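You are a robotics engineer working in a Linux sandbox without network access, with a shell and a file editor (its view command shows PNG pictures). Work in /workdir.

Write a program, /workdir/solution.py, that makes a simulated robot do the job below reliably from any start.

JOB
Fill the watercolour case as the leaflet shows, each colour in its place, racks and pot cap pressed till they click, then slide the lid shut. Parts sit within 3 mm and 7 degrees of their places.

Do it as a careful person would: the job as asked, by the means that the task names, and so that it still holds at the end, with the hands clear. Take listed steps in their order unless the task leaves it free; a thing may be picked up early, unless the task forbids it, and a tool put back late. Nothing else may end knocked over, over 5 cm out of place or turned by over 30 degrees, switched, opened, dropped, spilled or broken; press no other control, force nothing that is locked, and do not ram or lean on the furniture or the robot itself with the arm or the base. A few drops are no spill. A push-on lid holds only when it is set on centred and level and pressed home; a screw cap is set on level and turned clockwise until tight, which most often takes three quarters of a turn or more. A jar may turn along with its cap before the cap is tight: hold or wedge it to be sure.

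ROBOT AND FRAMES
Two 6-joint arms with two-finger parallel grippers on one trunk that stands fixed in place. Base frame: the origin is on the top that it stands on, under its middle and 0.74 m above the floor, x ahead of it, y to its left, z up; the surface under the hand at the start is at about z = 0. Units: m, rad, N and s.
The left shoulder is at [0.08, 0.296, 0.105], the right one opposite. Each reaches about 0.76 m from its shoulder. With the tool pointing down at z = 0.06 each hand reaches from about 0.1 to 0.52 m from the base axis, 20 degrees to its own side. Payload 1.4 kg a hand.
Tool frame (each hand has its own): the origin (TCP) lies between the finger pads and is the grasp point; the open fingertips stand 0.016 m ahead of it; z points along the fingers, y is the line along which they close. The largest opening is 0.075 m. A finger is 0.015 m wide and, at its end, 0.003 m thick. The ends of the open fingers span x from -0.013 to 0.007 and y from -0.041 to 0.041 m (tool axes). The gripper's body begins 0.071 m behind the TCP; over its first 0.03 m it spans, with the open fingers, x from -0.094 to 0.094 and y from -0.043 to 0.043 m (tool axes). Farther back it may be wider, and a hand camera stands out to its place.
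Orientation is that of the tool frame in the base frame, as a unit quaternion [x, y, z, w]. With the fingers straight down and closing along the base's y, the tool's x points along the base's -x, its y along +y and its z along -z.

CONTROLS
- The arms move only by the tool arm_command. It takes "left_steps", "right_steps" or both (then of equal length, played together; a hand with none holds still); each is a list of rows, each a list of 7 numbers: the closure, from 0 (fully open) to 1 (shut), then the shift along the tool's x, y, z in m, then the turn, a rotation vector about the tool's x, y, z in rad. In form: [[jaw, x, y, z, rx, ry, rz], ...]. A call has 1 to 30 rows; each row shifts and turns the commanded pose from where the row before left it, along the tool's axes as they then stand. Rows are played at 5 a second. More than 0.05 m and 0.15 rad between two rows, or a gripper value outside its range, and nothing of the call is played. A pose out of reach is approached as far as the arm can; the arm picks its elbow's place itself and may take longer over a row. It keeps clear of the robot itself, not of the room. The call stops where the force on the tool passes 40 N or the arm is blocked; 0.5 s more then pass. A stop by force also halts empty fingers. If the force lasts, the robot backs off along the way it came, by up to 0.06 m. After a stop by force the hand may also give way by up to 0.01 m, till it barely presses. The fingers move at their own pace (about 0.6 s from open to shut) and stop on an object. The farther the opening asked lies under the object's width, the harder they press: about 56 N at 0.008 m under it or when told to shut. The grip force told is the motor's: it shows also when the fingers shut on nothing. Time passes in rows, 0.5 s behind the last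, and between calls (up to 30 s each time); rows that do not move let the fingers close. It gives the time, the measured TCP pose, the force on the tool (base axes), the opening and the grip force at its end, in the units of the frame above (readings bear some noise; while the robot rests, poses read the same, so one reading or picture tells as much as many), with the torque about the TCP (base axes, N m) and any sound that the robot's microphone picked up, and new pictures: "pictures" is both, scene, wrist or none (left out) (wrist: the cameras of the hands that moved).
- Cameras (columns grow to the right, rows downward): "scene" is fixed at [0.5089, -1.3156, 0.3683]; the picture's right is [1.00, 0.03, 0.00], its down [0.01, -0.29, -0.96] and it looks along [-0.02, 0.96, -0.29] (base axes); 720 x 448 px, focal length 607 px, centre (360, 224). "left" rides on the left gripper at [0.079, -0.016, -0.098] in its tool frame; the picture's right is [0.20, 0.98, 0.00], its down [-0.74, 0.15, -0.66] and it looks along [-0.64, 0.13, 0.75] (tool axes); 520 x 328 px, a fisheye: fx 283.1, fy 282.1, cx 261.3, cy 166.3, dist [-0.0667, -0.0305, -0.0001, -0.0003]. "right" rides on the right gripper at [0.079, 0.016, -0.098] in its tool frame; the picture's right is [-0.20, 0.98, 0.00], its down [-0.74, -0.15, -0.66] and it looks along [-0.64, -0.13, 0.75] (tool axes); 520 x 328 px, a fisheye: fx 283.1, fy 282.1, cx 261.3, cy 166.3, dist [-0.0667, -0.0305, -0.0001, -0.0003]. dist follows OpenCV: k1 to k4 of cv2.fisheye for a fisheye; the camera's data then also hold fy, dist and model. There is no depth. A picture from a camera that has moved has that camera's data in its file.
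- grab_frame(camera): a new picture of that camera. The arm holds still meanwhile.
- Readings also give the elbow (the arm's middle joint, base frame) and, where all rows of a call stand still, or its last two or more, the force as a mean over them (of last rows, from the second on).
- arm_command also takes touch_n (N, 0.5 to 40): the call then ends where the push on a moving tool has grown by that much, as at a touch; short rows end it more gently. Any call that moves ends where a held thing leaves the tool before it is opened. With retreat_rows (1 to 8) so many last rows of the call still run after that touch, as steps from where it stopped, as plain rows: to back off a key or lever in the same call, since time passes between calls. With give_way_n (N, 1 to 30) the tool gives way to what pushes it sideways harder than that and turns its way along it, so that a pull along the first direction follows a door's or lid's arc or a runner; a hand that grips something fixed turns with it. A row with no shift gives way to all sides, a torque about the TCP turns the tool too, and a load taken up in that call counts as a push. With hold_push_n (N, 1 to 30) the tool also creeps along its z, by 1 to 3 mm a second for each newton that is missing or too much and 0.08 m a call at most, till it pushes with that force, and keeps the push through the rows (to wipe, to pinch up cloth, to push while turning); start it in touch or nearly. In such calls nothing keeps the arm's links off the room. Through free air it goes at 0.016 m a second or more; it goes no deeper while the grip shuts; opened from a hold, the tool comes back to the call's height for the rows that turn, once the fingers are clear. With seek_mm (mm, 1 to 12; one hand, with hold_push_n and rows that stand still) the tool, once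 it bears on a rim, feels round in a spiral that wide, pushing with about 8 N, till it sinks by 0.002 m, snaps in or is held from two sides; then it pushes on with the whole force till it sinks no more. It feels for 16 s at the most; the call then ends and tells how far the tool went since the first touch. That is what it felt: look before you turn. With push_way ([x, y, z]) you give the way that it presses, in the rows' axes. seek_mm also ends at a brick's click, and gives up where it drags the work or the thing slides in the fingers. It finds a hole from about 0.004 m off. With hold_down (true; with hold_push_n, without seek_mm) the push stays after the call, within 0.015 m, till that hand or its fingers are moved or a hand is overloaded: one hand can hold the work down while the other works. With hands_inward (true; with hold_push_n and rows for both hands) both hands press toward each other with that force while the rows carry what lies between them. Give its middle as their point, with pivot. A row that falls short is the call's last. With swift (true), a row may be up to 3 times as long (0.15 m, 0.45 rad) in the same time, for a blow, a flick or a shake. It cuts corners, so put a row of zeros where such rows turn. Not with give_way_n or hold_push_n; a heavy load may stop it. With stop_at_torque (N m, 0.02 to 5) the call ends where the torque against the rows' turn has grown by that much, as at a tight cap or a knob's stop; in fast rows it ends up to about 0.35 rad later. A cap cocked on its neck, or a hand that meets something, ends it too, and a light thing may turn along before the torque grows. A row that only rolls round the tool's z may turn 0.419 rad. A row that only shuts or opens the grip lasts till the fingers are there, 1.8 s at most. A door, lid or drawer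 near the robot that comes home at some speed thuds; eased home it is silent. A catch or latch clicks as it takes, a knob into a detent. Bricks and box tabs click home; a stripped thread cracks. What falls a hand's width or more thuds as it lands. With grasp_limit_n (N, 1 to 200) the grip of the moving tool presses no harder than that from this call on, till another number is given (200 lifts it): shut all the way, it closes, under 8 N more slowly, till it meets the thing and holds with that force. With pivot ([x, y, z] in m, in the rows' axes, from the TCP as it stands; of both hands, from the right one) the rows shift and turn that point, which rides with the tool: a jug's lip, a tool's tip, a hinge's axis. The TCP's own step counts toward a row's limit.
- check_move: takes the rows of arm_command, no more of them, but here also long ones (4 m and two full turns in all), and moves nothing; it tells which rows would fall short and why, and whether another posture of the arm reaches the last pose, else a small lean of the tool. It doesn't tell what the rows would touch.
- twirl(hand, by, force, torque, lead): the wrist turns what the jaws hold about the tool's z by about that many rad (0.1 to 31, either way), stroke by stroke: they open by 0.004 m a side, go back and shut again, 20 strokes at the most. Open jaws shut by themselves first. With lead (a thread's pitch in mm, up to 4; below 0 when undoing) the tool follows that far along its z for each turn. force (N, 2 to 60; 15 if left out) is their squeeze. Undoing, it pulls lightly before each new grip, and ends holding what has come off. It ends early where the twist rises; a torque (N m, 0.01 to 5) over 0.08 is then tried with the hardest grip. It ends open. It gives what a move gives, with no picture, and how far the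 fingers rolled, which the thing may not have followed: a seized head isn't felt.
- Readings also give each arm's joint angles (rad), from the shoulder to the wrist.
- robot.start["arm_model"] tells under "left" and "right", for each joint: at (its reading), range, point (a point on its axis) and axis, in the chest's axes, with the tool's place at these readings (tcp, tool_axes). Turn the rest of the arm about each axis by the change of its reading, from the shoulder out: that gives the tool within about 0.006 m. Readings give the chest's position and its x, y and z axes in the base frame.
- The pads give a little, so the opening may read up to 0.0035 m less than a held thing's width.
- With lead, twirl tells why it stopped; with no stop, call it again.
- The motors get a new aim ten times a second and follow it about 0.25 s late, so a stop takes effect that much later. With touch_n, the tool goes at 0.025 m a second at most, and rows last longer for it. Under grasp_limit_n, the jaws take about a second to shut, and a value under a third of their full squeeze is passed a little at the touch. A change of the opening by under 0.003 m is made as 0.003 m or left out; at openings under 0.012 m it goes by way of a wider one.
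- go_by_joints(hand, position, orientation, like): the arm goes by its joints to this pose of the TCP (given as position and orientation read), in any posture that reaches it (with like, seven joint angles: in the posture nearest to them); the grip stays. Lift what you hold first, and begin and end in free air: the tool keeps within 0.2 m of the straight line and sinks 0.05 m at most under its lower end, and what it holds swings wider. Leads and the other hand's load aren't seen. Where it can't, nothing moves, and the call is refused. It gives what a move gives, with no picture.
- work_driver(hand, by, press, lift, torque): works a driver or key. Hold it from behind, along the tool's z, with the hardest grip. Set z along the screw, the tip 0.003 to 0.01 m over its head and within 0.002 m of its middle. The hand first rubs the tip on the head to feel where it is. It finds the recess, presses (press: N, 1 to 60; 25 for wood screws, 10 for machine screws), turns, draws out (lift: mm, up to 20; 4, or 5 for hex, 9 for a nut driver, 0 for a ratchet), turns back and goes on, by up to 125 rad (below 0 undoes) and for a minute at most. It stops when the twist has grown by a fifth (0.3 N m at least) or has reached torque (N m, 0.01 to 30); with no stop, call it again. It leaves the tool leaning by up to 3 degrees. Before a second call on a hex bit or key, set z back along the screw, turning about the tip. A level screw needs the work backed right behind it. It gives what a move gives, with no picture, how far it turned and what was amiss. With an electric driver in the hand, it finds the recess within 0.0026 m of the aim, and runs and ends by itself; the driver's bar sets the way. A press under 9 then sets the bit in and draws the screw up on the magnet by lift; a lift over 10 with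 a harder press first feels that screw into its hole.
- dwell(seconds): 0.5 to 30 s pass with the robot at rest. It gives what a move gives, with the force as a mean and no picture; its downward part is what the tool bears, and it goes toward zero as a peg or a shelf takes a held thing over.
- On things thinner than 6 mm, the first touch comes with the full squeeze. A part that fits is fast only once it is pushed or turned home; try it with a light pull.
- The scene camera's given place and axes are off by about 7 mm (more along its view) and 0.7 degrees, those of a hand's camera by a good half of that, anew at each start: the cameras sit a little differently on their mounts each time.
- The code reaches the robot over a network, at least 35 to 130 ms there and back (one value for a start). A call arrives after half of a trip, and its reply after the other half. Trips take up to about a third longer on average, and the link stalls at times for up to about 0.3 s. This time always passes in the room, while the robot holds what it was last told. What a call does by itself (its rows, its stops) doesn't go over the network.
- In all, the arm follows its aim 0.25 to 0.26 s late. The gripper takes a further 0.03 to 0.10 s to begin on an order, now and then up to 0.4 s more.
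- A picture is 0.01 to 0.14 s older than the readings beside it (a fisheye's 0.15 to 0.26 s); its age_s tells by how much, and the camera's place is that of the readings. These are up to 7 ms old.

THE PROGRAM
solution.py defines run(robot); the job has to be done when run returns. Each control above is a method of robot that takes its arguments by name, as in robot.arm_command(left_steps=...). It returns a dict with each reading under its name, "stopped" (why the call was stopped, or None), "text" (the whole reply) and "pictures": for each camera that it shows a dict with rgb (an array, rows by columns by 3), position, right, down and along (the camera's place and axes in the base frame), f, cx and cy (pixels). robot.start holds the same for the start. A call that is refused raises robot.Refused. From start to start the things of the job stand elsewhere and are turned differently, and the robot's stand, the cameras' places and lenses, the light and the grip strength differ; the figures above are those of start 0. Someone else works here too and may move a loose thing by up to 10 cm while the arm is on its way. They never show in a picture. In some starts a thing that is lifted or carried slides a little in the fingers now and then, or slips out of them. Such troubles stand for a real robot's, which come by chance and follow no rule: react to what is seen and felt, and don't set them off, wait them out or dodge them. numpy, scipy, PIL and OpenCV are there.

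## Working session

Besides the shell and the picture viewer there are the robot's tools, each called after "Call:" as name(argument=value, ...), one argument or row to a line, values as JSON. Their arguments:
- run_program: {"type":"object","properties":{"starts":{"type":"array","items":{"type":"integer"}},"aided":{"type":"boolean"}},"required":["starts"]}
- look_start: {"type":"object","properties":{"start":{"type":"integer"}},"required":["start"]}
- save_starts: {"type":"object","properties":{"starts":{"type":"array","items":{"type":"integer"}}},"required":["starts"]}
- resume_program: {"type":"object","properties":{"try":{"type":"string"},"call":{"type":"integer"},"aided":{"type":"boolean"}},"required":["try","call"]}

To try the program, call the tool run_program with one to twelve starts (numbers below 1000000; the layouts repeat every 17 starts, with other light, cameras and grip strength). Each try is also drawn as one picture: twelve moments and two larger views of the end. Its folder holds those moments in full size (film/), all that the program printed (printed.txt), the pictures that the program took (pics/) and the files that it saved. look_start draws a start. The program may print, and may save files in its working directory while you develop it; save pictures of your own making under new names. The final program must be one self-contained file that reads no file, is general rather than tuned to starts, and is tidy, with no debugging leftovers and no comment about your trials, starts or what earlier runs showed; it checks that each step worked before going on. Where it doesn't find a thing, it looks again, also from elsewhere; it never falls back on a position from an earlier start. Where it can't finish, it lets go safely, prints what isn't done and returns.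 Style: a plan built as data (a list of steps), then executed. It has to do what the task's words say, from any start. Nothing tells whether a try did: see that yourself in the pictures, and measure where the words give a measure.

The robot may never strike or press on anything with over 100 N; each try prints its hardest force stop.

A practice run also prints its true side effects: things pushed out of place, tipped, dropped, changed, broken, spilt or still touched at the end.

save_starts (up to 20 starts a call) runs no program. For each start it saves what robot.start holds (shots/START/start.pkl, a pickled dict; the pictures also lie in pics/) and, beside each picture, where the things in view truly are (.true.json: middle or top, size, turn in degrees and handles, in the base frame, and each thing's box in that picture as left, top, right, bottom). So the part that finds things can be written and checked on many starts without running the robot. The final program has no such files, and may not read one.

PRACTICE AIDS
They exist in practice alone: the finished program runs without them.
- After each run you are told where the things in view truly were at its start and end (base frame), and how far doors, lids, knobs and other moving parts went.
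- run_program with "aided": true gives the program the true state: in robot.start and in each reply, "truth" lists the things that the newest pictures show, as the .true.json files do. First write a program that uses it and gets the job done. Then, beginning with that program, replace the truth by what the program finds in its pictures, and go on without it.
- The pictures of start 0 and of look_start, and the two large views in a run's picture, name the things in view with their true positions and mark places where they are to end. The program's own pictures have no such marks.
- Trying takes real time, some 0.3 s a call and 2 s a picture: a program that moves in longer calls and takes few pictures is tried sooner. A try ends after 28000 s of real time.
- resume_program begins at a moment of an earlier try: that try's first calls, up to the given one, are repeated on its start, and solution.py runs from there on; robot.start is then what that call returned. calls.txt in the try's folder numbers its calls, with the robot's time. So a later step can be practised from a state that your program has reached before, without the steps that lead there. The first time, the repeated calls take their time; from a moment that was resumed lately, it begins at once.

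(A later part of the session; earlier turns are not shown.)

```bash
cd /workdir && cat > t67.py <<'E'
from t64 import *
import rp
lib.note=lambda *a:None
def pair(f):
    def wire(eye,up=UP):
        return np.vstack([f(eye-p[:3,3])+np.r_[p[:3,3],0,0,0,0] for p in BOARD_PLACES])
    return wire
PAIR=Kind("boards",1,pair(board_wire),[upright(*BOARD_SIZE,6)],rot_z([0]),outline=pair(board_outline))
def calibrate2(room, views):
    calibration = Calibration(room.arms)
    boards = calibration.add(Part(PAIR, room.bench), (0.04, 0.04, 0.1))
    def refine(landmarks, *passes):
        for coarse in passes:
            for view in views:
                view.arm.locate(view)
                for landmark in landmarks:
                    calibration.sight(view, landmark, coarse)
            calibration.solve(5)
        for view in views:
            view.arm.locate(view)
            view.arm.mask(view)
    for arm in room.arms:
        own = [view for view in views if view.arm is arm]
        if own:
            arm.gain = grey_gain(np.vstack([view.rgb for view in own]), np.vstack([~view.blocked for view in own]))
        for view in own[:6]:
            arm.locate(view)
            calibration.sight(view, None)
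            calibration.solve(1)
    refine([])
    refine([boards], True, True)
    T = find_box(views, room.bench, CASE_KIND, room.bench @ shift(-0.25), 0.25, 90)
    room.case = calibration.add(Part(CASE_KIND, T), (0.02, 0.02, 0.1))
    refine([boards,room.case], True, True)
    room.case.T = calibration.guesses[-1] = open_end(room.case.T, views)
    refine([boards,room.case], False, False)
    room.boards=[Part(BOARD_KIND,boards.T@p) for p in BOARD_PLACES]
    return boards
def one(room,views,tag):
    b=room.bench
    boards=calibrate2(room,views);C=keep[-1]
    m=lambda f:[min(x,40) for (v,l),x in C.misfits.items() if f(l)]
    f3=lambda T:'None' if T is None else '(%.0f %.0f %.1f)'%(T[0,3]/MM,T[1,3]/MM,yaw_of(T)/DEG)
    out=[]
    for B in room.boards:
        fits=[fit(v,board_wire,B.T,(.01,.01,.001,.003,.003,.03),(14,8,5,3)) for v in showing(views,B.T[:3,3])[:3]]
        out.append(' '.join(f3(inv(B.T)@f.T)+'%.1f'%f.score for f in fits))
    print(tag,'misfit %.1f(%d) %.1f'%(np.mean(m(lambda l:l is boards)),len(m(lambda l:l is boards)),np.mean(m(lambda l:l is room.case))),f3(inv(b)@boards.T),out,flush=True)
for s in sys.argv[1:]:
    if s.isdigit():
        D,room,views,truth=load(int(s));room.bench=bench_of(D)
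    else:
        w,views,truth=rp.survey_of(s);room=w.room
        v=View(rp.picture(s,sorted(f[:-5] for f in os.listdir('runs/%s/pics'%s) if f.endswith('scene.json'))[0]));v.balance(grey_gain(v.rgb,~v.blocked));room.bench=find_bench(v)
    one(room,views,s)
E
(python3 t67.py 0 2 3 4 8 053_start0 053_start3 053_start4 > o1 2>&1 & python3 t67.py 9 10 11 13 14 053_start1 053_start7  > o2 2>&1; wait); cat o1 o2 | tr -d "'"
```

```text
0 misfit 4.2(14) 2.9 (57 15 -2.5) [(0 2 -0.2)0.9 (2 0 -0.1)0.8 (1 1 0.1)0.8, (0 -1 -0.3)0.9 (2 -1 0.1)0.9 (2 1 -0.3)0.9]
2 misfit 14.0(24) 4.9 (3 30 3.0) [(-2 0 -0.5)0.8 (-1 2 -0.8)0.7 (-2 0 -0.8)0.7, (3 -6 0.0)0.8 (1 -2 0.4)0.9 (-0 -5 -0.4)0.9]
3 misfit 20.2(14) 2.8 (6 -15 -0.9) [(-12 9 -2.9)0.9 (-12 9 -3.1)0.8 (-10 4 -2.9)0.8, (2 1 0.1)0.9 (-4 -3 -0.6)0.8 (-4 -1 -0.2)0.9]
4 misfit 8.7(15) 4.0 (8 -5 -1.6) [(-3 -1 -1.1)0.4 (1 12 -0.5)0.8 (-2 14 -0.4)0.9, (2 0 0.4)0.9 (-0 -0 0.2)0.8 (2 -1 0.2)0.9]
8 misfit 21.8(18) 10.5 (-12 -8 4.5) [(-4 -18 1.8)0.8 (-8 -14 1.2)0.8 (-3 -18 1.6)0.9, (0 4 -0.3)0.8 (3 -2 -0.7)0.8 (-4 4 -0.1)0.8]
053_start0 misfit 19.8(9) 2.7 (26 16 -1.8) [(7 -1 -0.6)0.8 (8 1 -0.3)0.5 (8 3 -0.9)0.5, (27 -2 -0.6)0.9 (-2 3 -0.1)0.7]
053_start3 misfit 17.1(14) 3.4 (19 -20 0.6) [(-8 6 -3.0)0.9 (-10 7 -3.1)0.8 (-13 -4 -2.7)0.7, (-1 -1 -0.5)0.8 (2 1 -0.3)0.9 (-3 -2 -0.4)0.9]
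053_start4 misfit 7.6(15) 8.7 (5 -4 -1.9) [(-4 8 -0.5)0.8 (1 3 -0.6)0.8 (-1 12 -0.5)0.9, (2 -1 0.2)0.9 (-2 -1 0.1)0.8 (1 0 0.3)0.9]
9 misfit 5.9(19) 4.7 (-6 8 3.8) [(-1 2 -0.1)0.8 (1 1 -0.2)0.8 (-0 1 -0.3)0.8, (-2 -1 0.1)0.9 (-2 -1 -0.2)0.9 (1 0 0.3)0.9]
10 misfit 13.6(15) 7.8 (13 33 0.1) [(0 -13 0.3)0.8 (13 -6 -0.9)0.6 (-1 -10 -0.2)0.7, (2 1 -0.3)0.8 (-2 -2 -0.8)0.8]
11 misfit 19.3(22) 16.6 (-23 13 1.6) [(-1 7 -1.0)0.8 (4 4 -0.4)0.9 (-1 5 -0.8)0.8, (-1 -3 -0.8)0.9 (-1 0 0.0)0.8 (-3 -4 0.1)0.9]
13 misfit 4.8(20) 2.7 (-3 -23 -2.1) [(-1 1 -0.2)0.8 (-3 0 -0.3)0.8 (4 -1 -0.4)0.9, (-1 -2 -0.1)0.9 (0 -1 -0.2)0.8 (1 -2 -0.0)0.9]
14 misfit 8.6(17) 8.9 (9 36 -0.9) [(-0 2 0.2)0.8 (-1 2 -0.0)0.9 (-2 2 -0.2)0.8, (-0 -2 0.4)0.8 (0 -0 0.4)0.8 (-1 -0 0.1)0.9]
053_start1 misfit 3.0(17) 5.8 (-25 -4 0.6) [(1 0 -0.1)0.9 (1 1 -0.2)0.8 (-1 -1 0.0)0.8, (1 1 0.0)0.9 (2 1 0.0)0.9 (-3 -1 -0.1)0.9]
053_start7 misfit 5.6(22) 3.9 (14 8 -0.7) [(0 -1 0.1)0.8 (-2 2 0.0)0.8 (-2 0 0.2)0.9, (1 1 -0.2)0.8 (-2 -1 0.5)0.8 (-1 2 0.3)0.8]
```

```bash
cd /workdir && python3 - <<'E'
from ed import *
sub('h_survey','''    room.boards = [calibration.add(Part(BOARD_KIND, room.bench @ place), (0.04, 0.04, 0.1)) for place in BOARD_PLACES]

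''','''    room.boards = [Part(BOARD_KIND, room.bench @ place) for place in BOARD_PLACES]

''')
sub('h_survey','''    refine(room.boards, True, True)
''','''    near, far = sorted(room.boards, key=lambda board: -sum(worth(view, board.middle) for view in views))
    guess = near.T
    refine([calibration.add(near, (0.04, 0.04, 0.1))], True, True)
    far.T = near.T @ inv(guess) @ far.T
    refine([near, calibration.add(far, (0.03, 0.03, 0.07))], True, True)
''')
E
./build.sh dev.py x20.py
python3 - <<'E'
s=open('/workdir/t66.py').read()
s=s.replace("""    G=[find_box(views,b,BOARD_KIND,b@p,.12,10) for p in BOARD_PLACES]\n""","")
s=s[:s.index("    print(tag")]+"""    print(tag,'misfit %.1f(%d) %.1f'%(m(lambda l:l in room.boards),sum(l in room.boards for v,l in C.misfits),m(lambda l:l is room.case)),'rel',f3(inv(room.boards[1].T)@room.boards[0].T),flush=True)\n"""+s[s.index("for s in sys.argv"):]
open('/workdir/t66.py','w').write(s)
E
(python3 t66.py 0 1 2 3 4 5 6 7 8 053_start0 053_start3 053_start4 > o1 2>&1 & python3 t66.py 9 10 11 12 13 14 15 16 053_start1 053_start7 053_start9 > o2 2>&1; wait); cat o1 o2 | tr -d "'"
```

```text
0 misfit 3.2(19) 4.7 rel (-2 600 -0.0)
1 misfit 3.4(21) 4.4 rel (-1 600 -0.2)
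2 misfit 4.5(35) 3.5 rel (-5 606 -0.7)
3 misfit 4.5(17) 4.2 rel (-14 603 -2.8)
4 misfit 1.4(19) 3.6 rel (3 619 -0.8)
5 misfit 2.2(20) 4.4 rel (-1 601 -0.2)
6 misfit 3.6(23) 2.6 rel (-1 600 -0.1)
7 misfit 3.1(29) 3.6 rel (6 602 -0.5)
8 misfit 4.6(29) 7.0 rel (-1 572 1.5)
053_start0 misfit 2.3(18) 2.9 rel (-58 602 -0.1)
053_start3 misfit 3.1(20) 3.9 rel (-15 605 -2.7)
053_start4 misfit 1.3(19) 2.8 rel (1 620 -0.8)
9 misfit 4.1(25) 5.0 rel (2 602 -0.5)
10 misfit 2.3(20) 4.0 rel (-12 579 0.6)
11 misfit 3.7(28) 3.7 rel (-4 619 -0.8)
12 misfit 1.8(21) 1.9 rel (-1 601 -0.1)
13 misfit 3.8(26) 2.8 rel (0 601 -0.3)
14 misfit 2.8(21) 3.2 rel (3 613 -0.7)
15 misfit 1.7(19) 2.3 rel (-1 600 -0.1)
16 misfit 2.0(19) 2.4 rel (-18 597 1.1)
053_start1 misfit 2.6(21) 5.8 rel (-1 601 -0.2)
053_start7 misfit 3.8(28) 4.2 rel (4 600 -0.4)
053_start9 misfit 3.7(32) 4.3 rel (1 602 -0.4)
```

```bash
cd /workdir && cat > t65.py <<'E'
import os
from rp import *
keep=[];init=Calibration.__init__
def spy(s,a): init(s,a);keep.append(s)
Calibration.__init__=spy
run=sys.argv[1];w,views,truth=survey_of(run);room=w.room
v=View(picture(run,sorted(f[:-5] for f in os.listdir('runs/%s/pics'%run) if f.endswith('scene.json'))[0]));v.balance(grey_gain(v.rgb,~v.blocked));room.bench=find_bench(v)
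calibrate(room,views);C=keep[-1]
print((w.hands[0].errors*1000).round(),fmt(inv(room.boards[1].T)@room.boards[0].T))
ims=[]
for v in views:
    if (v,room.boards[0]) not in C.misfits and worth(v,room.boards[0].middle)<.01: continue
    print(v.call,np.round(v.motor,1),[('b%d'%room.boards.index(l) if l in room.boards else 'c' if l else 'f')+' %.0f'%x for (u,l),x in C.misfits.items() if u is v])
    im=canvas(v,.75)
    for l in room.boards+[room.case]: overlay(im,v,l.kind.wire,l.T,.75,(0,255,255))
    ims.append(im)
sheet(ims,3)
E
python3 t65.py 053_start0
```

```text
find_box case 0.98
[-19.   3.  -6.  32.  56.  -0. -14.  18.  35.   5.  -3.   1.   4.  -2.  -7.] (-58.3 602.2 0.0 y-0.1 t0.0)
12 [-0.   0.5  0.9  1.5 -0.1  1.5] ['f 3', 'b0 1', 'b1 0', 'c 3']
14 [ 0.2  0.5  1.   1.5 -0.1  1.3] ['f 0', 'b0 1', 'b1 1', 'c 1']
16 [ 0.9  0.1  1.5  1.4 -0.   0.2] ['f 1', 'b0 9', 'c 5']
18 [ 1.4 -0.3  1.9  1.4 -0.1  1.5] ['f 1', 'b0 2']
20 [ 1.8 -0.3  1.9  1.4 -0.1  0. ] ['b0 4']
22 [ 2.4 -0.3  1.9  1.4  0.  -0.1] ['b0 1']
25 [ 0.8 -0.3  1.9  1.4  0.1 -1.5] ['b0 1', 'c 2']
27 [-0.3  0.1  1.5  1.4  0.1 -1.4] ['b0 0', 'b1 5', 'c 6']
```

View /workdir/pics/a.png

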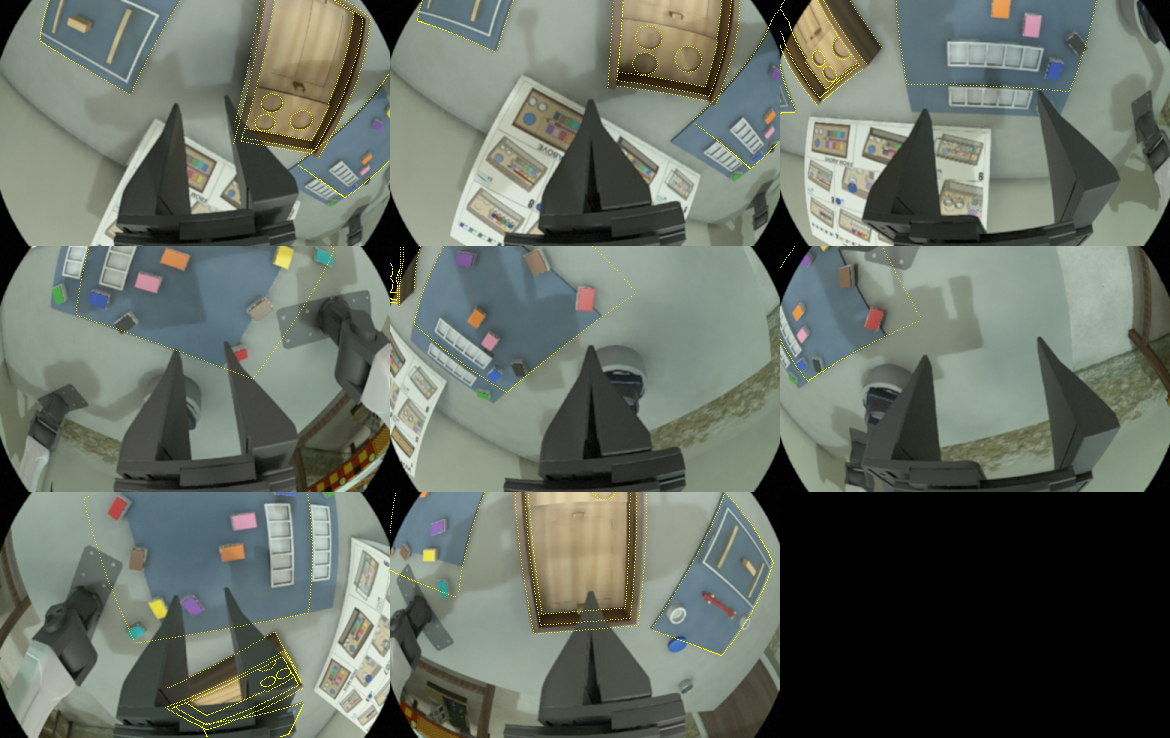

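```bash
cd /workdir && python3 - <<'E'
from ed import *
cut('h_survey','''    near, far = sorted(room.boards''','''    room.case.T = calibration.guesses[-1] = open_end''','''    near, far = sorted(room.boards, key=lambda board: -sum(worth(view, board.middle) for view in views))
    case = Part(CASE_KIND, room.bench @ shift(-0.25))
    for thing, reach, turn in ((near, 0.1, 5), (case, 0.25, 90), (far, 0.12, 5)):
        thing.T = find_box(views, room.bench, thing.kind, thing.T, reach, turn)
        if thing.T is None:
            raise Trouble(f"the {thing.kind.name} was not found")
        calibration.add(thing, (0.04, 0.04, 0.1) if thing is near else (0.02, 0.02, 0.1))
        refine(calibration.landmarks, True, True)
    room.case = case
''')
sub('h_survey','''    room.case.T = calibration.guesses[-1] = open_end(room.case.T, views)
    refine(room.boards + [room.case], False, False)''','''    case.T = calibration.guesses[1] = open_end(case.T, views)
    refine(calibration.landmarks, False, False)''')
E
sed -n '/^def calibrate/,/^def open_end/p' src/h_survey.py; ./build.sh dev.py x20.py
(python3 t66.py 0 1 2 3 4 5 6 7 8 053_start0 053_start3 053_start4 > o1 2>&1 & python3 t66.py 9 10 11 12 13 14 15 16 053_start1 053_start7 053_start9 > o2 2>&1; wait); cat o1 o2 | tr -d "'"
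```

```text
def calibrate(room, views):
    """Work out the arms' errors and where the boards, the case and the leaflet stand."""
    calibration = Calibration(room.arms)
    room.boards = [Part(BOARD_KIND, room.bench @ place) for place in BOARD_PLACES]

    def refine(landmarks, *passes):
        for coarse in passes:
            for view in views:
                view.arm.locate(view)
                for landmark in landmarks:
                    calibration.sight(view, landmark, coarse)
            calibration.solve(5)
        for view in views:
            view.arm.locate(view)
            view.arm.mask(view)

    for arm in room.arms:
        own = [view for view in views if view.arm is arm]
        if own:
            arm.gain = grey_gain(np.vstack([view.rgb for view in own]), np.vstack([~view.blocked for view in own]))
        for view in own[:6]:
            arm.locate(view)
            calibration.sight(view, None)
            calibration.solve(1)
    refine([])
    near, far = sorted(room.boards, key=lambda board: -sum(worth(view, board.middle) for view in views))
    case = Part(CASE_KIND, room.bench @ shift(-0.25))
    for thing, reach, turn in ((near, 0.1, 5), (case, 0.25, 90), (far, 0.12, 5)):
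        thing.T = find_box(views, room.bench, thing.kind, thing.T, reach, turn)
        if thing.T is None:
            raise Trouble(f"the {thing.kind.name} was not found")
        calibration.add(thing, (0.04, 0.04, 0.1) if thing is near else (0.02, 0.02, 0.1))
        refine(calibration.landmarks, True, True)
    room.case = case
    case.T = calibration.guesses[1] = open_end(case.T, views)
    refine(calibration.landmarks, False, False)
    T = find_leaflet(views, room.bench)
    if T is not None:
        room.leaflet, room.leaflet_doubt = T, (0.005, 0.005)
        room.bench, room.wall = T @ shift(y=(inv(T) @ room.bench)[1, 3]), WALL


def open_end(T, views):
0 misfit 3.2(19) 3.0 rel (-3 600 -0.0)
1 misfit 3.4(21) 4.4 rel (-1 600 -0.2)
2 misfit 4.5(35) 3.5 rel (-5 606 -0.7)
3 misfit 4.5(17) 4.2 rel (-14 603 -2.8)
4 misfit 1.4(19) 3.5 rel (3 619 -0.8)
5 misfit 2.2(20) 4.3 rel (-1 601 -0.2)
6 misfit 3.6(23) 2.6 rel (-1 600 -0.1)
7 misfit 3.1(29) 3.6 rel (6 602 -0.5)
8 misfit 4.6(29) 7.1 rel (-1 572 1.5)
053_start0 misfit 2.4(19) 3.4 rel (-1 602 -0.1)
053_start3 misfit 3.1(20) 3.8 rel (-15 605 -2.7)
053_start4 misfit 1.3(19) 2.8 rel (1 620 -0.8)
9 misfit 4.1(25) 5.0 rel (2 602 -0.5)
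10 misfit 2.3(20) 4.0 rel (-12 579 0.6)
11 misfit 3.7(28) 3.7 rel (-4 619 -0.8)
12 misfit 1.8(21) 1.9 rel (-1 601 -0.1)
13 misfit 3.9(26) 2.9 rel (0 601 -0.3)
14 misfit 2.7(21) 3.3 rel (3 613 -0.7)
15 misfit 1.8(19) 2.3 rel (-1 600 -0.1)
16 misfit 2.0(19) 2.4 rel (-18 597 1.1)
053_start1 misfit 2.6(21) 5.8 rel (-1 601 -0.2)
053_start7 misfit 3.8(28) 4.2 rel (4 600 -0.4)
053_start9 misfit 3.7(32) 4.3 rel (1 602 -0.4)
```

```bash
cd /workdir && for s in 7 4 1; do echo "--- $s"; grep "TROUBLE" runs/053_start$s/notes.txt | cut -c1-90 | awk '{printf "%s; ", $0}' | sed 's/TROUBLE //g'; echo; done
```

```text
--- 7
231 yellow pan the yellow pan would not go in t0 274s; 322 yellow pan the yellow pan would not go in t1 366s; 393 yellow pan the yellow pan would not go in t2 447s; 564 pink pan the pink pan would not go in t3 640s; 632 pink pan the pink pan would not go in t4 725s; 703 purple pan the pan is not where it was t5 819s; 730 purple pan the pan was not gripped t6 855s; 755 purple pan the pan is not where it was t7 886s; 844 purple pan the purple pan would not go in t8 995s; 908 blue pan the case is not where it was t9 1064s; 986 blue pan the blue pan would not go in t10 1151s; 1040 blue pan the pan was not gripped t11 1217s; 1125 blue pan the blue pan would not go in t12 1317s; 1198 blue pan the case is not where it was t13 1406s; 1279 blue pan the blue pan would not go in t14 1505s; 1348 blue pan the blue pan would not go in t15 1589s; 
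--- 4
144 orange pan the pan is not where it was t0 187s; 255 purple pan the hand did not get to the pan t1 302s; 281 purple pan the pan was not gripped t2 325s; 510 outer well the well is not where it was t3 558s; 702 lid the right arm can't reach t4 816s; 774 lid the case would not go where it is wanted t5 909s; 788 lid the case is out of reach t6 924s; 847 shut the lid the lid is not where it was t7 1011s; 
--- 1
251 blue pan the right arm can't reach t0 276s; 270 blue pan the pan was not gripped t1 291s; 370 teal pan the teal pan would not go in t2 386s; 438 teal pan the teal pan would not go in t3 462s; 518 brown pan the pan is not where it was t4 541s; 544 brown pan the hand did not get to the pan t5 559s; 563 brown pan the pan was not gripped t6 576s; 663 outer well the outer well is out of reach t7 663s; 679 outer well the outer well is out of reach t8 674s; 693 outer well the outer well is out of reach t9 684s; 707 outer well the outer well is out of reach t10 694s; 723 outer well the outer well is out of reach t11 705s; 737 outer well the outer well is out of reach t12 716s; 751 outer well the outer well is out of reach t13 724s; 
```

```bash
cd /workdir && W=130 ./nt.sh 053_start7 150 235 | grep -v "case 0\.\|  >>"
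```

```text
153 SITS rack 0.88 [0.2 0.3 1.1 | 0.0 0.0 0.0] apart 0.49 
159 press 6 [-3.0 -1.2 0.6 | -0.1 0.3 -0.1] [0.  1.2 9.5] None
160 press 12 [-3.4 -1.3 -0.3 | -0.1 0.4 -0.1] [ 0.8 -0.3 14.3] None
161 press 17 [-3.0 -1.0 -1.0 | -0.1 0.3 -0.1] [ 0.8 -0.2 20.7] snap
163 PRESSED 
163 STEP yellow pan s3 199s
163 == yellow pan left False cost 0.0 r 0.20 tilt 0>0 w 30 c 0.0
168 spot pan yellow ['0.58'] [1.2 -0.7 2.0 | -0.0 -0.0 1.0] tilt 0
168   colour yellow 10.1 [13.8 12.7  4.6]
169 feel: seen 2.4 felt [4.3 4.3] [ 0.7  0.3 11.3]
170 spot pan yellow ['0.62'] [0.3 -2.3 -0.0 | -0.1 -0.1 -0.3] tilt 0
170 miss [5.5 1.1 7.4 | 0.0 0.9 -0.5]
171 miss [-0.5 -0.9 0.1 | 0.0 0.0 -0.0]
172 gap 29.2 29.8 [-0.1 -0.8 -1.4]
176 held 0.48 n 46 [-0.8 0.6 -0.2 | 0.2 2.0 -0.5] gap 29.2
178 put [-0.9 3.4 6.1 | 0.4 0.0 -0.2]
182 spot pan yellow ['0.49'] [-0.8 -0.7 1.4 | 0.0 0.0 -0.4] tilt 0
182   colour yellow 6.9 [13.5 12.4  5.2]
182 == yellow pan right True cost 0.0 r 0.37 tilt 0>0 w 30 c 0.0
187 spot pan yellow ['0.68'] [2.5 6.6 2.0 | -0.0 -0.0 1.2] tilt 0
187   colour yellow 6.3 [14.  12.6  5.2]
188 feel: seen 3.4 felt [9.8 9.8] [-0.1  2.5 11. ]
189 spot pan yellow ['0.61'] [-1.9 2.3 0.3 | 0.1 -0.0 -1.8] tilt 0
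189 miss [3.3 -1.5 1.4 | -0.1 0.3 -1.8]
190 miss [-1.0 0.0 -2.1 | -0.1 0.0 0.1]
191 miss [-0.8 -0.1 -1.2 | -0.1 0.0 0.1]
192 gap 29.2 30.4 [-0.3 -0.2  0.4]
196 held 0.59 n 46 [2.5 -0.7 -1.7 | -0.1 0.6 -0.2] gap 29.2
196 ways 2 6.4
201 held 0.52 n 46 [0.3 0.2 -1.2 | 0.0 -1.6 -0.0] gap 29.2
201 OFF [4.2 -2.8 5.6 | 0.1 1.1 -0.2] [-3.5 -3.4  2.2] T(6.0 -2.9 7.0 y-1 t1)
203 held 0.55 n 46 [1.4 0.2 -0.7 | -0.2 3.3 0.2] gap 29.2
203 ways 0 4.6
208 held 0.54 n 46 [-0.3 -0.3 -0.2 | 0.3 9.0 0.2] gap 29.2
208 OFF [4.0 0.4 6.2 | 0.7 -9.1 -0.5] [-2.5 -1.8  2.7] T(4.8 -0.1 6.0 y-1 t2)
210 held 0.50 n 46 [-0.4 0.3 -0.3 | 0.0 -0.9 -0.1] gap 29.2
210 ways 4 7.1
215 held 0.45 n 46 [0.4 -0.0 0.3 | -0.3 -2.2 -0.0] gap 29.2
215 OFF [0.6 1.2 7.7 | 0.7 2.4 0.3] [2.3 2.2 4.6] T(4.1 1.7 8.0 y0 t11)
217 held 0.52 n 46 [0.7 -0.1 0.5 | -0.2 2.3 -0.3] gap 29.2
217 ways 2 7.3
222 held 0.42 n 46 [-1.1 0.4 -0.0 | -0.0 9.1 -0.1] gap 29.2
222 OFF [-2.2 -0.1 4.9 | 0.4 -8.3 -0.5] [-2.8 -2.3  1.5] T(1.3 0.6 5.0 y-1 t11)
224 held 0.52 n 46 [-1.0 0.0 1.2 | -0.0 12.7 -0.1] gap 29.2
224 ways 6 9.4
229 held 0.46 n 46 [-0.5 -0.3 -0.2 | 0.1 -3.1 0.4] gap 29.2
229 OFF [4.6 1.2 9.8 | 0.8 3.2 -1.2] [ 0.4 -1.7  6.7] T(13.0 1.2 8.0 y-1 t32)
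231 TROUBLE yellow pan the yellow pan would not go in t0 274s
```

```bash
cd /workdir && cat vw.py; python3 vw.py 053_start7 187 189 196 201 208 215 -z 2>&1 | tail -3
```

```text
# vw.py RUN [-s scale] [-c cols] [-z half] [-n] calls... : logged views with overlays -> pics/a.png
from dbg import *
KN={k.name:k for k in KINDS}
def rundir(r): return r if '/' in str(r) else sorted(glob.glob('/workdir/runs/%s*'%r))[0]
def views_of(r):
    L=pickle.load(open(rundir(r)+'/log.pkl','rb'));out={}
    for e in L['views']:
        v=View(dict(rgb=e['rgb'] if e['rgb'].ndim==3 else cv2.imdecode(e['rgb'],1),f=e['focal'][0],fy=e['focal'][1],cx=e['centre'][0],cy=e['centre'][1],dist=e['dist'],position=e['T'][:3,3],right=e['T'][:3,0],down=e['T'][:3,1],along=e['T'][:3,2]))
        v.balance(e['gain']);v.blocked=np.unpackbits(e['blocked'])[:v.blocked.size].reshape(v.blocked.shape)>0;v.tool,v.gap,v.e=e['tool'],e['gap'],e;out[e['call']]=v
    return out,L['log']
def crop(im,v,p,half,sc):
    u,r=(v.project(p)*sc).astype(int);h=int(half*sc);u=np.clip(u,h,im.shape[1]-h);r=np.clip(r,min(h,im.shape[0]//2),im.shape[0]-min(h,im.shape[0]//2))
    return im[max(r-h,0):r+h,u-h:u+h]
if __name__=='__main__':
    import argparse
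    ap=argparse.ArgumentParser();ap.add_argument('run');ap.add_argument('calls',nargs='*',type=int);ap.add_argument('-s',type=float,default=1);ap.add_argument('-c',type=int,default=2);ap.add_argument('-z',type=int,default=0);ap.add_argument('-n',action='store_true')
    a=ap.parse_intermixed_args();V,_=views_of(a.run);print(list(V));ims=[]
    for c in a.calls or V:
        v=V[c];im=canvas(v,a.s,.8)
        if not a.n:
            for k,T,col in v.e['parts']:
                if k!=v.e['held'] or norm(T[:3,3]-(v.tool@v.e['hold'])[:3,3])>.2: overlay(im,v,KN[k].wire,T,a.s)
            if v.e['held']: overlay(im,v,KN[v.e['held']].wire,v.tool@v.e['hold'],a.s,(255,0,255))
            overlay(im,v,case_wire,v.e['case'],a.s,(0,255,255))
        if a.z: im=crop(im,v,apply(v.tool,(0,0,.016)),a.z,a.s).copy()
        cv2.putText(im,str(c),(4,16),0,.55,(0,255,255),2);ims.append(im)
    sheet(ims,a.c)
usage: vw.py [-h] [-s S] [-c C] [-z Z] [-n] run [calls ...]
vw.py: error: argument -z: expected one argument
```

```bash
cd /workdir && python3 vw.py 053_start7 187 189 196 201 208 215 -z 65 -s 3 -c 3 >/dev/null
```

```text
(no output)
```

View /workdir/pics/a.png

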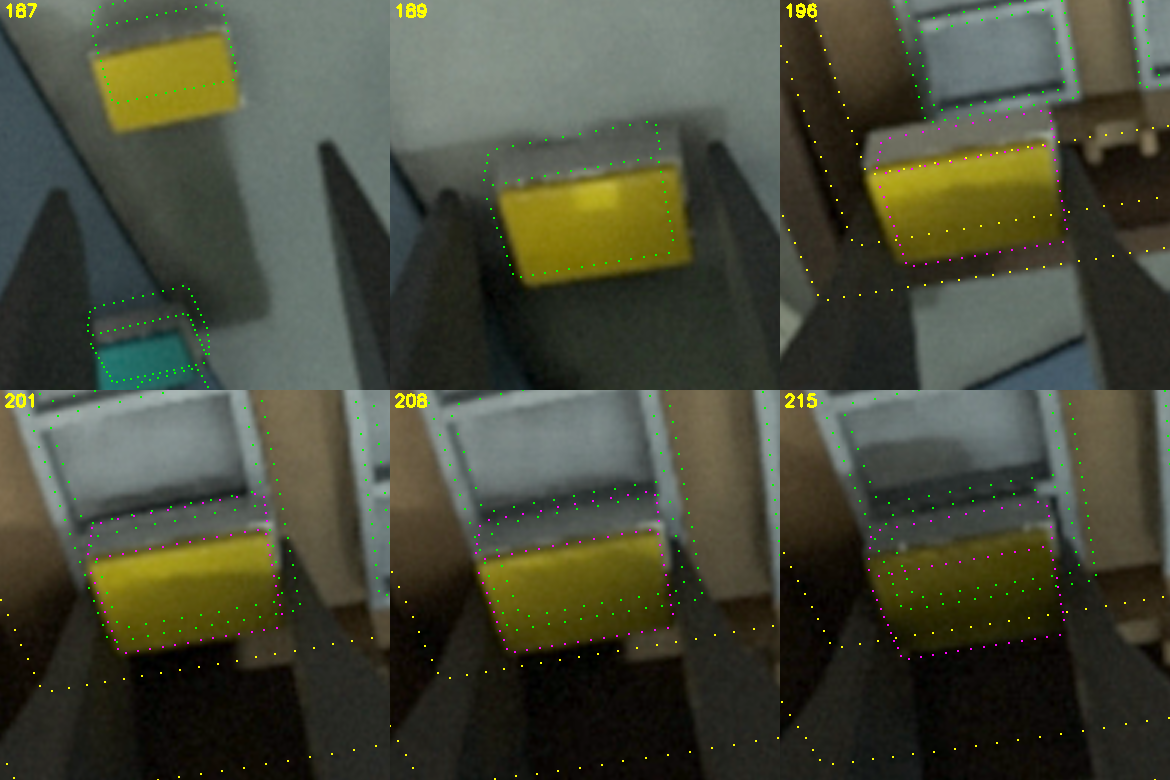

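```bash
cd /workdir && cat t62.py; cat > t68.py <<'E'
# t68.py RUN from to: for each follow, wanted and reached tool place in the case frame (relative to the last wanted)
from dl import *
np.set_printoptions(precision=1,suppress=True,linewidth=200)
run=sys.argv[1];a,b=map(int,sys.argv[2:4]);D=pickle.load(open(rundir(run)+'/log.pkl','rb'));L={e[0]:e for e in D['log']}
root={'left':np.array([.06,.3,.105]),'right':np.array([.06,-.3,.105])}
for e in D['lags']:
    if a<=e['call']<=b:
        C=[v for v in D['views'] if v['call']<=e['call']+3][-1]['case'];r=root[e['arm']]
        W,G=(inv(C)@forward(r,q) for q in(e['path'][-1],e['q']))
        F=np.array(L[e['call']][3][e['arm']+'_contact_force'])@C[:3,:3]
        print(e['call'],'want',apply(W,PAD)/MM,'miss',(apply(G,PAD)-apply(W,PAD))/MM,'F',F,'lag',(e['aim']+e['droop']-e['motor'])/e['friction'])
E
python3 t68.py 053_start7 195 216
```

```text
from dl import *
run=sys.argv[1];a,b=map(int,sys.argv[2:4])
L=pickle.load(open('runs/%s/log.pkl'%run,'rb'));np.set_printoptions(precision=2,suppress=True,linewidth=200)
F={c:r for c,n,k,r in L['log']}
for e in L['lags']:
    if a<=e['call']<=b: print(e['call'],'motor',e['motor'],'lag',np.round((e['aim']+e['droop']-e['motor'])*1000).astype(int),'F',F[e['call']][e['arm']+'_contact_force'],'z %.0f'%(e['z']/MM))
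195 want [-90.   26.   79.7] miss [ 2.2  2.9 -0.2] F [-0.2  0.3  1.5] lag [-0.1  1.1  0.9 -0.9 -0.   0.6]
197 want [-93.3  26.9  39.5] miss [ 0.4 -1.5  0.3] F [-0.2 -0.7  1.4] lag [-1.1  1.   1.3 -1.6  0.7 -0.9]
198 want [-93.4  27.3  29.7] miss [ 0.8 -1.7  3. ] F [-1.  -1.5  5.1] lag [-0.9  1.3  1.4 -2.  -1.5 -0.6]
199 want [-86.6  20.6  31.6] miss [-2.4  3.2  1.5] F [-2.3  2.5  2.4] lag [ 0.7 -0.9  1.  -0.1  0.  -0.4]
200 want [-90.3  23.1  23. ] miss [ 1.8 -0.2  6.3] F [ 4.5 -1.9  2.2] lag [ 1.   1.7 -0.7 -0.1 -0.4 -0.7]
202 want [-88.3  23.1  84.3] miss [ 0.1 -0.5 -0.4] F [-0.7  0.7 -2.3] lag [ 0.6 -1.2 -0.9  0.8 -0.4 -0.4]
204 want [-93.1  22.9  39.3] miss [ 2.8 -1.3 -2. ] F [-0.5 -0.8  1.4] lag [-0.7  1.2  0.4 -1.   1.1  0.5]
205 want [-95.1  24.   29.5] miss [ 2.6 -1.5  3.4] F [-0.7  0.9  4. ] lag [-0.6  1.6  1.  -1.9  1.1 -0.6]
206 want [-88.4  30.7  31.6] miss [-2.  -2.1  2. ] F [-1.2 -1.4  2.4] lag [-1.8  1.3  1.  -1.3  0.5  1.3]
207 want [-90.8  25.2  22.2] miss [1.3 0.7 6.6] F [ 2.6 -1.6  2.7] lag [ 1.1  1.7 -0.6  0.  -0.4 -0.8]
209 want [-88.4  25.8  83.8] miss [ 0.9 -1.5  0.3] F [ 1.4  0.6 -3. ] lag [ 0.8 -0.7 -1.4  1.  -0.5 -0.7]
211 want [-89.7  22.3  38.2] miss [-0.6 -1.9 -0.6] F [-0.1  0.2  0.9] lag [-1.8  1.2  0.5 -0.9  1.1  1.3]
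212 want [-90.8  23.9  28.4] miss [-0.8 -1.5  8.7] F [-1.1  0.3  8.3] lag [-1.7  1.5  2.2 -2.8  0.8  1.2]
213 want [-97.5  30.6  35.8] miss [ 4.  -4.1  4.4] F [ 3.3 -4.2 -0.7] lag [-1.2  1.6 -1.3 -0.3  0.8  1.3]
214 want [-92.3  24.9  22.5] miss [0.4 2.  8. ] F [-2.9  1.3  4.6] lag [-1.1 -0.1  1.5 -1.8  2.   0.9]
216 want [-86.8  26.7  85.2] miss [-0.  -2.1 -1.3] F [ 0.1 -0.9 -2.2] lag [-1.7 -0.6 -1.8  1.6  0.9  1.1]
```

```bash
cd /workdir && cat > t69.py <<'E'
# collect held-pan pictures with the true pose -> held.pkl
from dl import *
lib.note=lambda *a:None
out=[]
for run in sys.argv[1:]:
    V,log=views_of(run);L={e[0]:e[3] for e in log};calls=sorted(V)
    for c in calls:
        v=V[c];e=v.e
        if e['held']!='pan': continue
        tr=L[c].get('truth') or [];case=[t for t in tr if t['name']=='watercolour case']
        P=v.tool@e['hold']
        if not case or box_distance(apply(inv(e['case']),P[:3,3])[:2],-CASE_KIND.half[:2],CASE_KIND.half[:2])>0: continue
        racks=[(T) for k,T,col in e['parts'] if k=='rack'];seats=[inv(e['case'])@T for T in racks]
        def wire(eye,up):
            tops=np.vstack([RACK_TOP+np.r_[s[:3,3],0,0,0,0] for s in seats]);return np.vstack([case_wire(eye),tops[~behind(tops[:,:3],eye,CASE_WALLS)]])
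        u=v.without([apply(P,PAN_KIND.corners)]+[apply(T,PAN_KIND.corners) for k,T,col in e['parts'] if k=='pan'])
        f=fit(u,wire,sweep(u,wire,e['case'],.008,2,.1),(.003,.003,.003,.01,.01,.02),(6,4,2.5))
        C=f.T@inv(flat(*case[0]['centre'][:2],case[0]['yaw']*DEG,case[0]['centre'][2]-.0255))
        t=min((t for t in tr if t['name']=='paint pan'),key=lambda t:norm(apply(C,np.array(t['centre']))-apply(P,PAN_KIND.middle)))
        mid=apply(C,np.array(t['centre']))
        if f.score<.5 or norm(mid-apply(P,PAN_KIND.middle))>.012: continue
        col=[col for k,T,col in e['parts'] if k=='pan'];k=np.argmin([norm(T[:3,3]-P[:3,3]) for k,T,col in e['parts'] if k=='pan'])
        v.e=dict(hold=e['hold'],case=f.T);v._tone=None
        out.append(dict(run=run,call=c,view=v,mid=mid,tilt=t['tilt'],up=C[:3,2],score=f.score,colour=col[k]))
print(len(out));pickle.dump(out,open('held.pkl','wb'))
E
python3 t69.py 053_start0 053_start1 053_start3 053_start4 053_start7 053_start9
cat > t70.py <<'E'
from dl import *
np.set_printoptions(precision=1,suppress=True,linewidth=200)
D=pickle.load(open('held.pkl','rb'))
def est(v,T,doubt=np.diag([.002,.0007,.002,.01,.15,.01])**2):
    turn=both_parts(v.tool)
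    return close_fit(v,PAN_KIND,PAN_KIND.upper_wire,T,turn@doubt@turn.T,(12,8,5,3,2),blocked=v.off_lens)
def rows(est):
    R=[]
    for d in D:
        v=d['view'];T=v.tool@v.e['hold'];T=pose(d['mid']-apply(T,PAN_KIND.middle))@T
        if d['tilt']<4: T=pose(d['mid'])@level(T)@pose(-level(T)[:3,3]@level(T)[:3,:3]-PAN_KIND.middle)
        f=est(v,T);e=(apply(f.T,PAN_KIND.middle)-d['mid'])@v.tool[:3,:3]/MM
        R.append([*e,np.arccos(min(1,f.T[:3,2]@d['up']))/DEG-d['tilt'],f.score,(rotvec(f.T@inv(T))@v.tool[:3,1])/DEG]);d['T'],d['fit']=T,f
    return np.array(R)
def report(R):
    for run in sorted({d['run'] for d in D}):
        m=np.array([d['run']==run for d in D]);print(run,m.sum(),'mean',R[m].mean(0),'sd',R[m].std(0),'tilt>5:',(abs(R[m,3])>5).sum())
    print('by colour',{c:'%d/%d'%((abs(R[m,3])>5).sum(),m.sum()) for c in PAINTS for m in [np.array([d['colour']==c for d in D])]})
if __name__=='__main__': report(rows(est))
E
python3 t70.py
```

```text
389
053_start0 45 mean [-1.1 -0.5 -0.9 -1.1  0.6  2.1] sd [1.  0.9 0.7 5.5 0.1 4.4] tilt>5: 16
053_start1 49 mean [-1.3 -1.1 -0.7 -0.   0.6  2. ] sd [1.7 0.8 0.9 5.7 0.1 5. ] tilt>5: 17
053_start3 98 mean [-1.4 -0.3 -0.5 -0.1  0.6  0. ] sd [1.4 0.6 0.9 6.5 0.1 6.6] tilt>5: 44
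053_start4 22 mean [-0.8 -0.  -0.4  2.8  0.6  5.1] sd [1.4 0.5 1.2 9.  0.1 9.8] tilt>5: 9
053_start7 153 mean [-1.5 -0.  -0.5 -0.3  0.6  1.3] sd [1.3 0.5 1.1 6.2 0.1 7.1] tilt>5: 65
053_start9 22 mean [0.  1.  0.1 5.7 0.6 7.8] sd [1.2 0.4 1.4 8.5 0.1 8.8] tilt>5: 10
by colour {'yellow': '53/107', 'orange': '16/35', 'red': '19/44', 'pink': '18/40', 'purple': '8/22', 'blue': '29/89', 'teal': '7/29', 'green': '4/8', 'brown': '5/10', 'black': '2/5'}
```

```bash
cd /workdir && cat > t71.py <<'E'
from t70 import *
R=rows(est);rng=np.random.default_rng(int(sys.argv[1]))
ims=[]
for k in rng.permutation([k for k,d in enumerate(D) if d['tilt']<2 and d['score']>.6])[:8]:
    d=D[k];v=d['view'];im=canvas(v,4,.7);overlay(im,v,pan_wire,d['T'],4,(0,255,0));overlay(im,v,pan_wire,d['fit'].T,4,(255,0,255))
    im=crop(im,v,d['mid'],44,4).copy();cv2.putText(im,'%s %d %s'%(d['run'][-1],d['call'],R[k,[0,2,5]]),(4,16),0,.55,(0,255,255),2);ims.append(im)
sheet(ims,4)
E
python3 t71.py 1
```

```text
(no output)
```

View /workdir/pics/a.png

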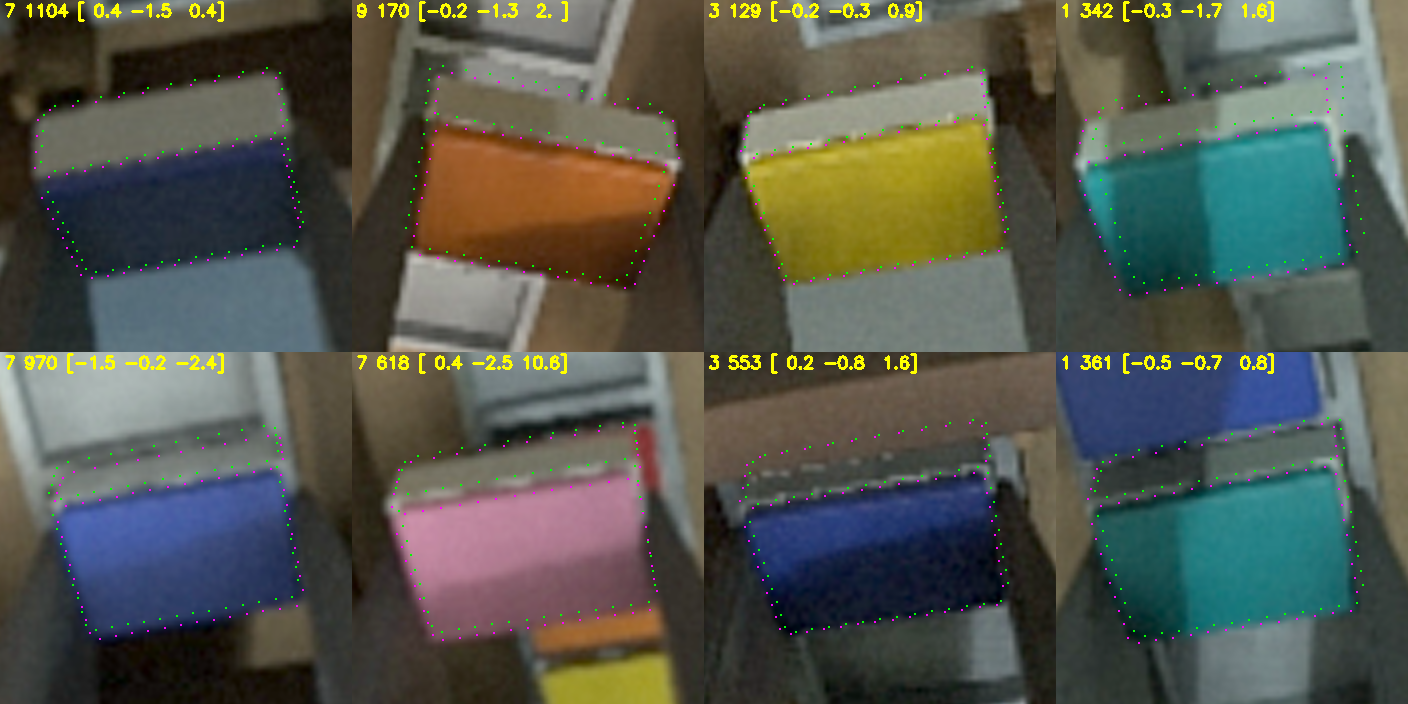

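```bash
cd /workdir && cat > t72.py <<'E'
from t70 import *
R=rows(est);t=np.array([d['tilt'] for d in D]);s=np.array([d['score'] for d in D])
for a,b in((0,2),(2,4),(4,8),(8,15),(15,90)):
    m=(t>=a)&(t<b);print(a,b,m.sum(),'median',np.median(R[m],0),'sd',R[m].std(0),'bad',(abs(R[m,3])>5).sum())
ims=[]
for k in np.random.default_rng(0).permutation(np.flatnonzero((abs(R[:,3])>6)))[:12]:
    d=D[k];v=d['view'];im=canvas(v,3.5,.7);overlay(im,v,pan_wire,d['fit'].T,3.5,(255,0,255))
    im=crop(im,v,d['mid'],44,3.5).copy();cv2.putText(im,'%s %d t%d %s'%(d['run'][-1],d['call'],d['tilt'],R[k,[0,2,3]].round()),(4,16),0,.5,(0,255,255),2);ims.append(im)
sheet(ims,4)
E
python3 t72.py
```

```text
0 2 146 median [-0.6 -0.  -0.9  1.   0.6  0.9] sd [1.1 0.8 1.  5.3 0.1 6.1] bad 38
2 4 61 median [-0.8 -0.1 -0.7  1.1  0.6  1.3] sd [1.1 0.7 0.9 5.2 0.1 6.6] bad 17
4 8 38 median [-1.9 -0.3 -0.6 -1.9  0.6  1.2] sd [1.8 0.8 1.2 6.2 0.1 6.5] bad 15
8 15 120 median [-2.3 -0.1 -0.3 -6.1  0.6 -0.1] sd [1.3 0.8 0.8 5.8 0.1 6.7] bad 81
15 90 24 median [-1.2 -0.4 -0.7 -2.5  0.6  0.5] sd [ 1.3  0.7  1.1  7.7  0.1 11.7] bad 10
```

View /workdir/pics/a.png

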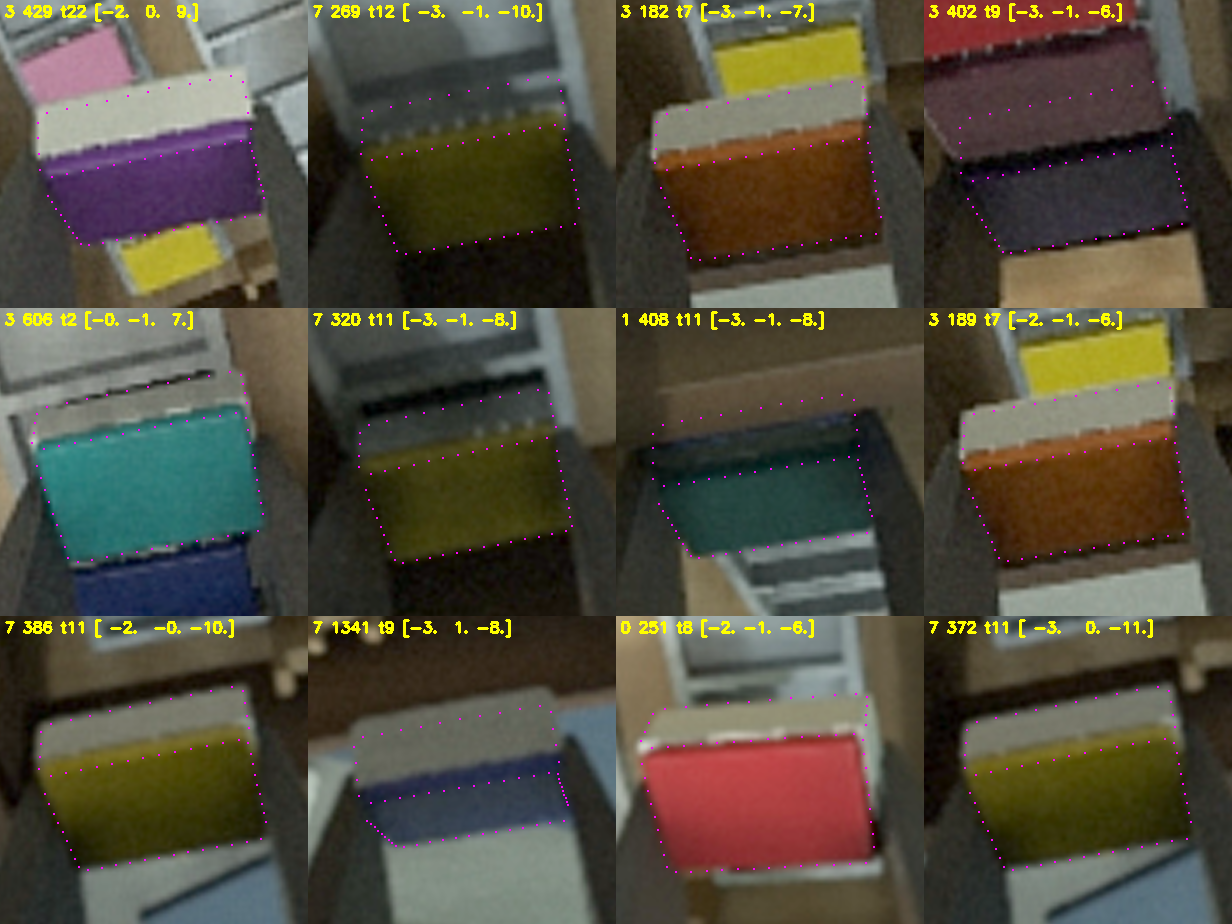

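```bash
cd /workdir && cat > t73.py <<'E'
from t70 import *
ims=[]
for run,call in(('7',386),('7',269),('3',182)):
    d=[d for d in D if d['run'][-1]==run and d['call']==call][0];v=d['view'];T=v.tool@v.e['hold']
    L=v.e['case']@rot_z(yaw_of(inv(v.e['case'])@T));L[:3,3]=0
    print(tilt_of(v.tool@DOWN)/DEG,mm(between(np.eye(4),v.e['hold']@DOWN)),d['score'])
    for p in(None,-d['tilt'],d['tilt']):
        P=est(v,T).T if p is None else pose(d['mid'])@L@rot_y(p*DEG)@pose(-PAN_KIND.middle)
        im=canvas(v,5,.6);overlay(im,v,pan_wire,P,5,(255,0,255));im=crop(im,v,d['mid'],38,5).copy();cv2.putText(im,str(p),(4,16),0,.5,(0,255,255),2);ims.append(im)
sheet(ims,3)
E
python3 t73.py
```

```text
10.593848065050638 [1.2 -0.6 21.4 | 0.4 7.4 -1.1] 0.8244591814658566
11.589688165318261 [2.0 -0.2 24.2 | 0.7 10.2 -0.3] 0.8315996016474148
14.204099395633072 [-3.4 -0.8 26.0 | 0.5 14.5 1.4] 0.8655384292544359
```

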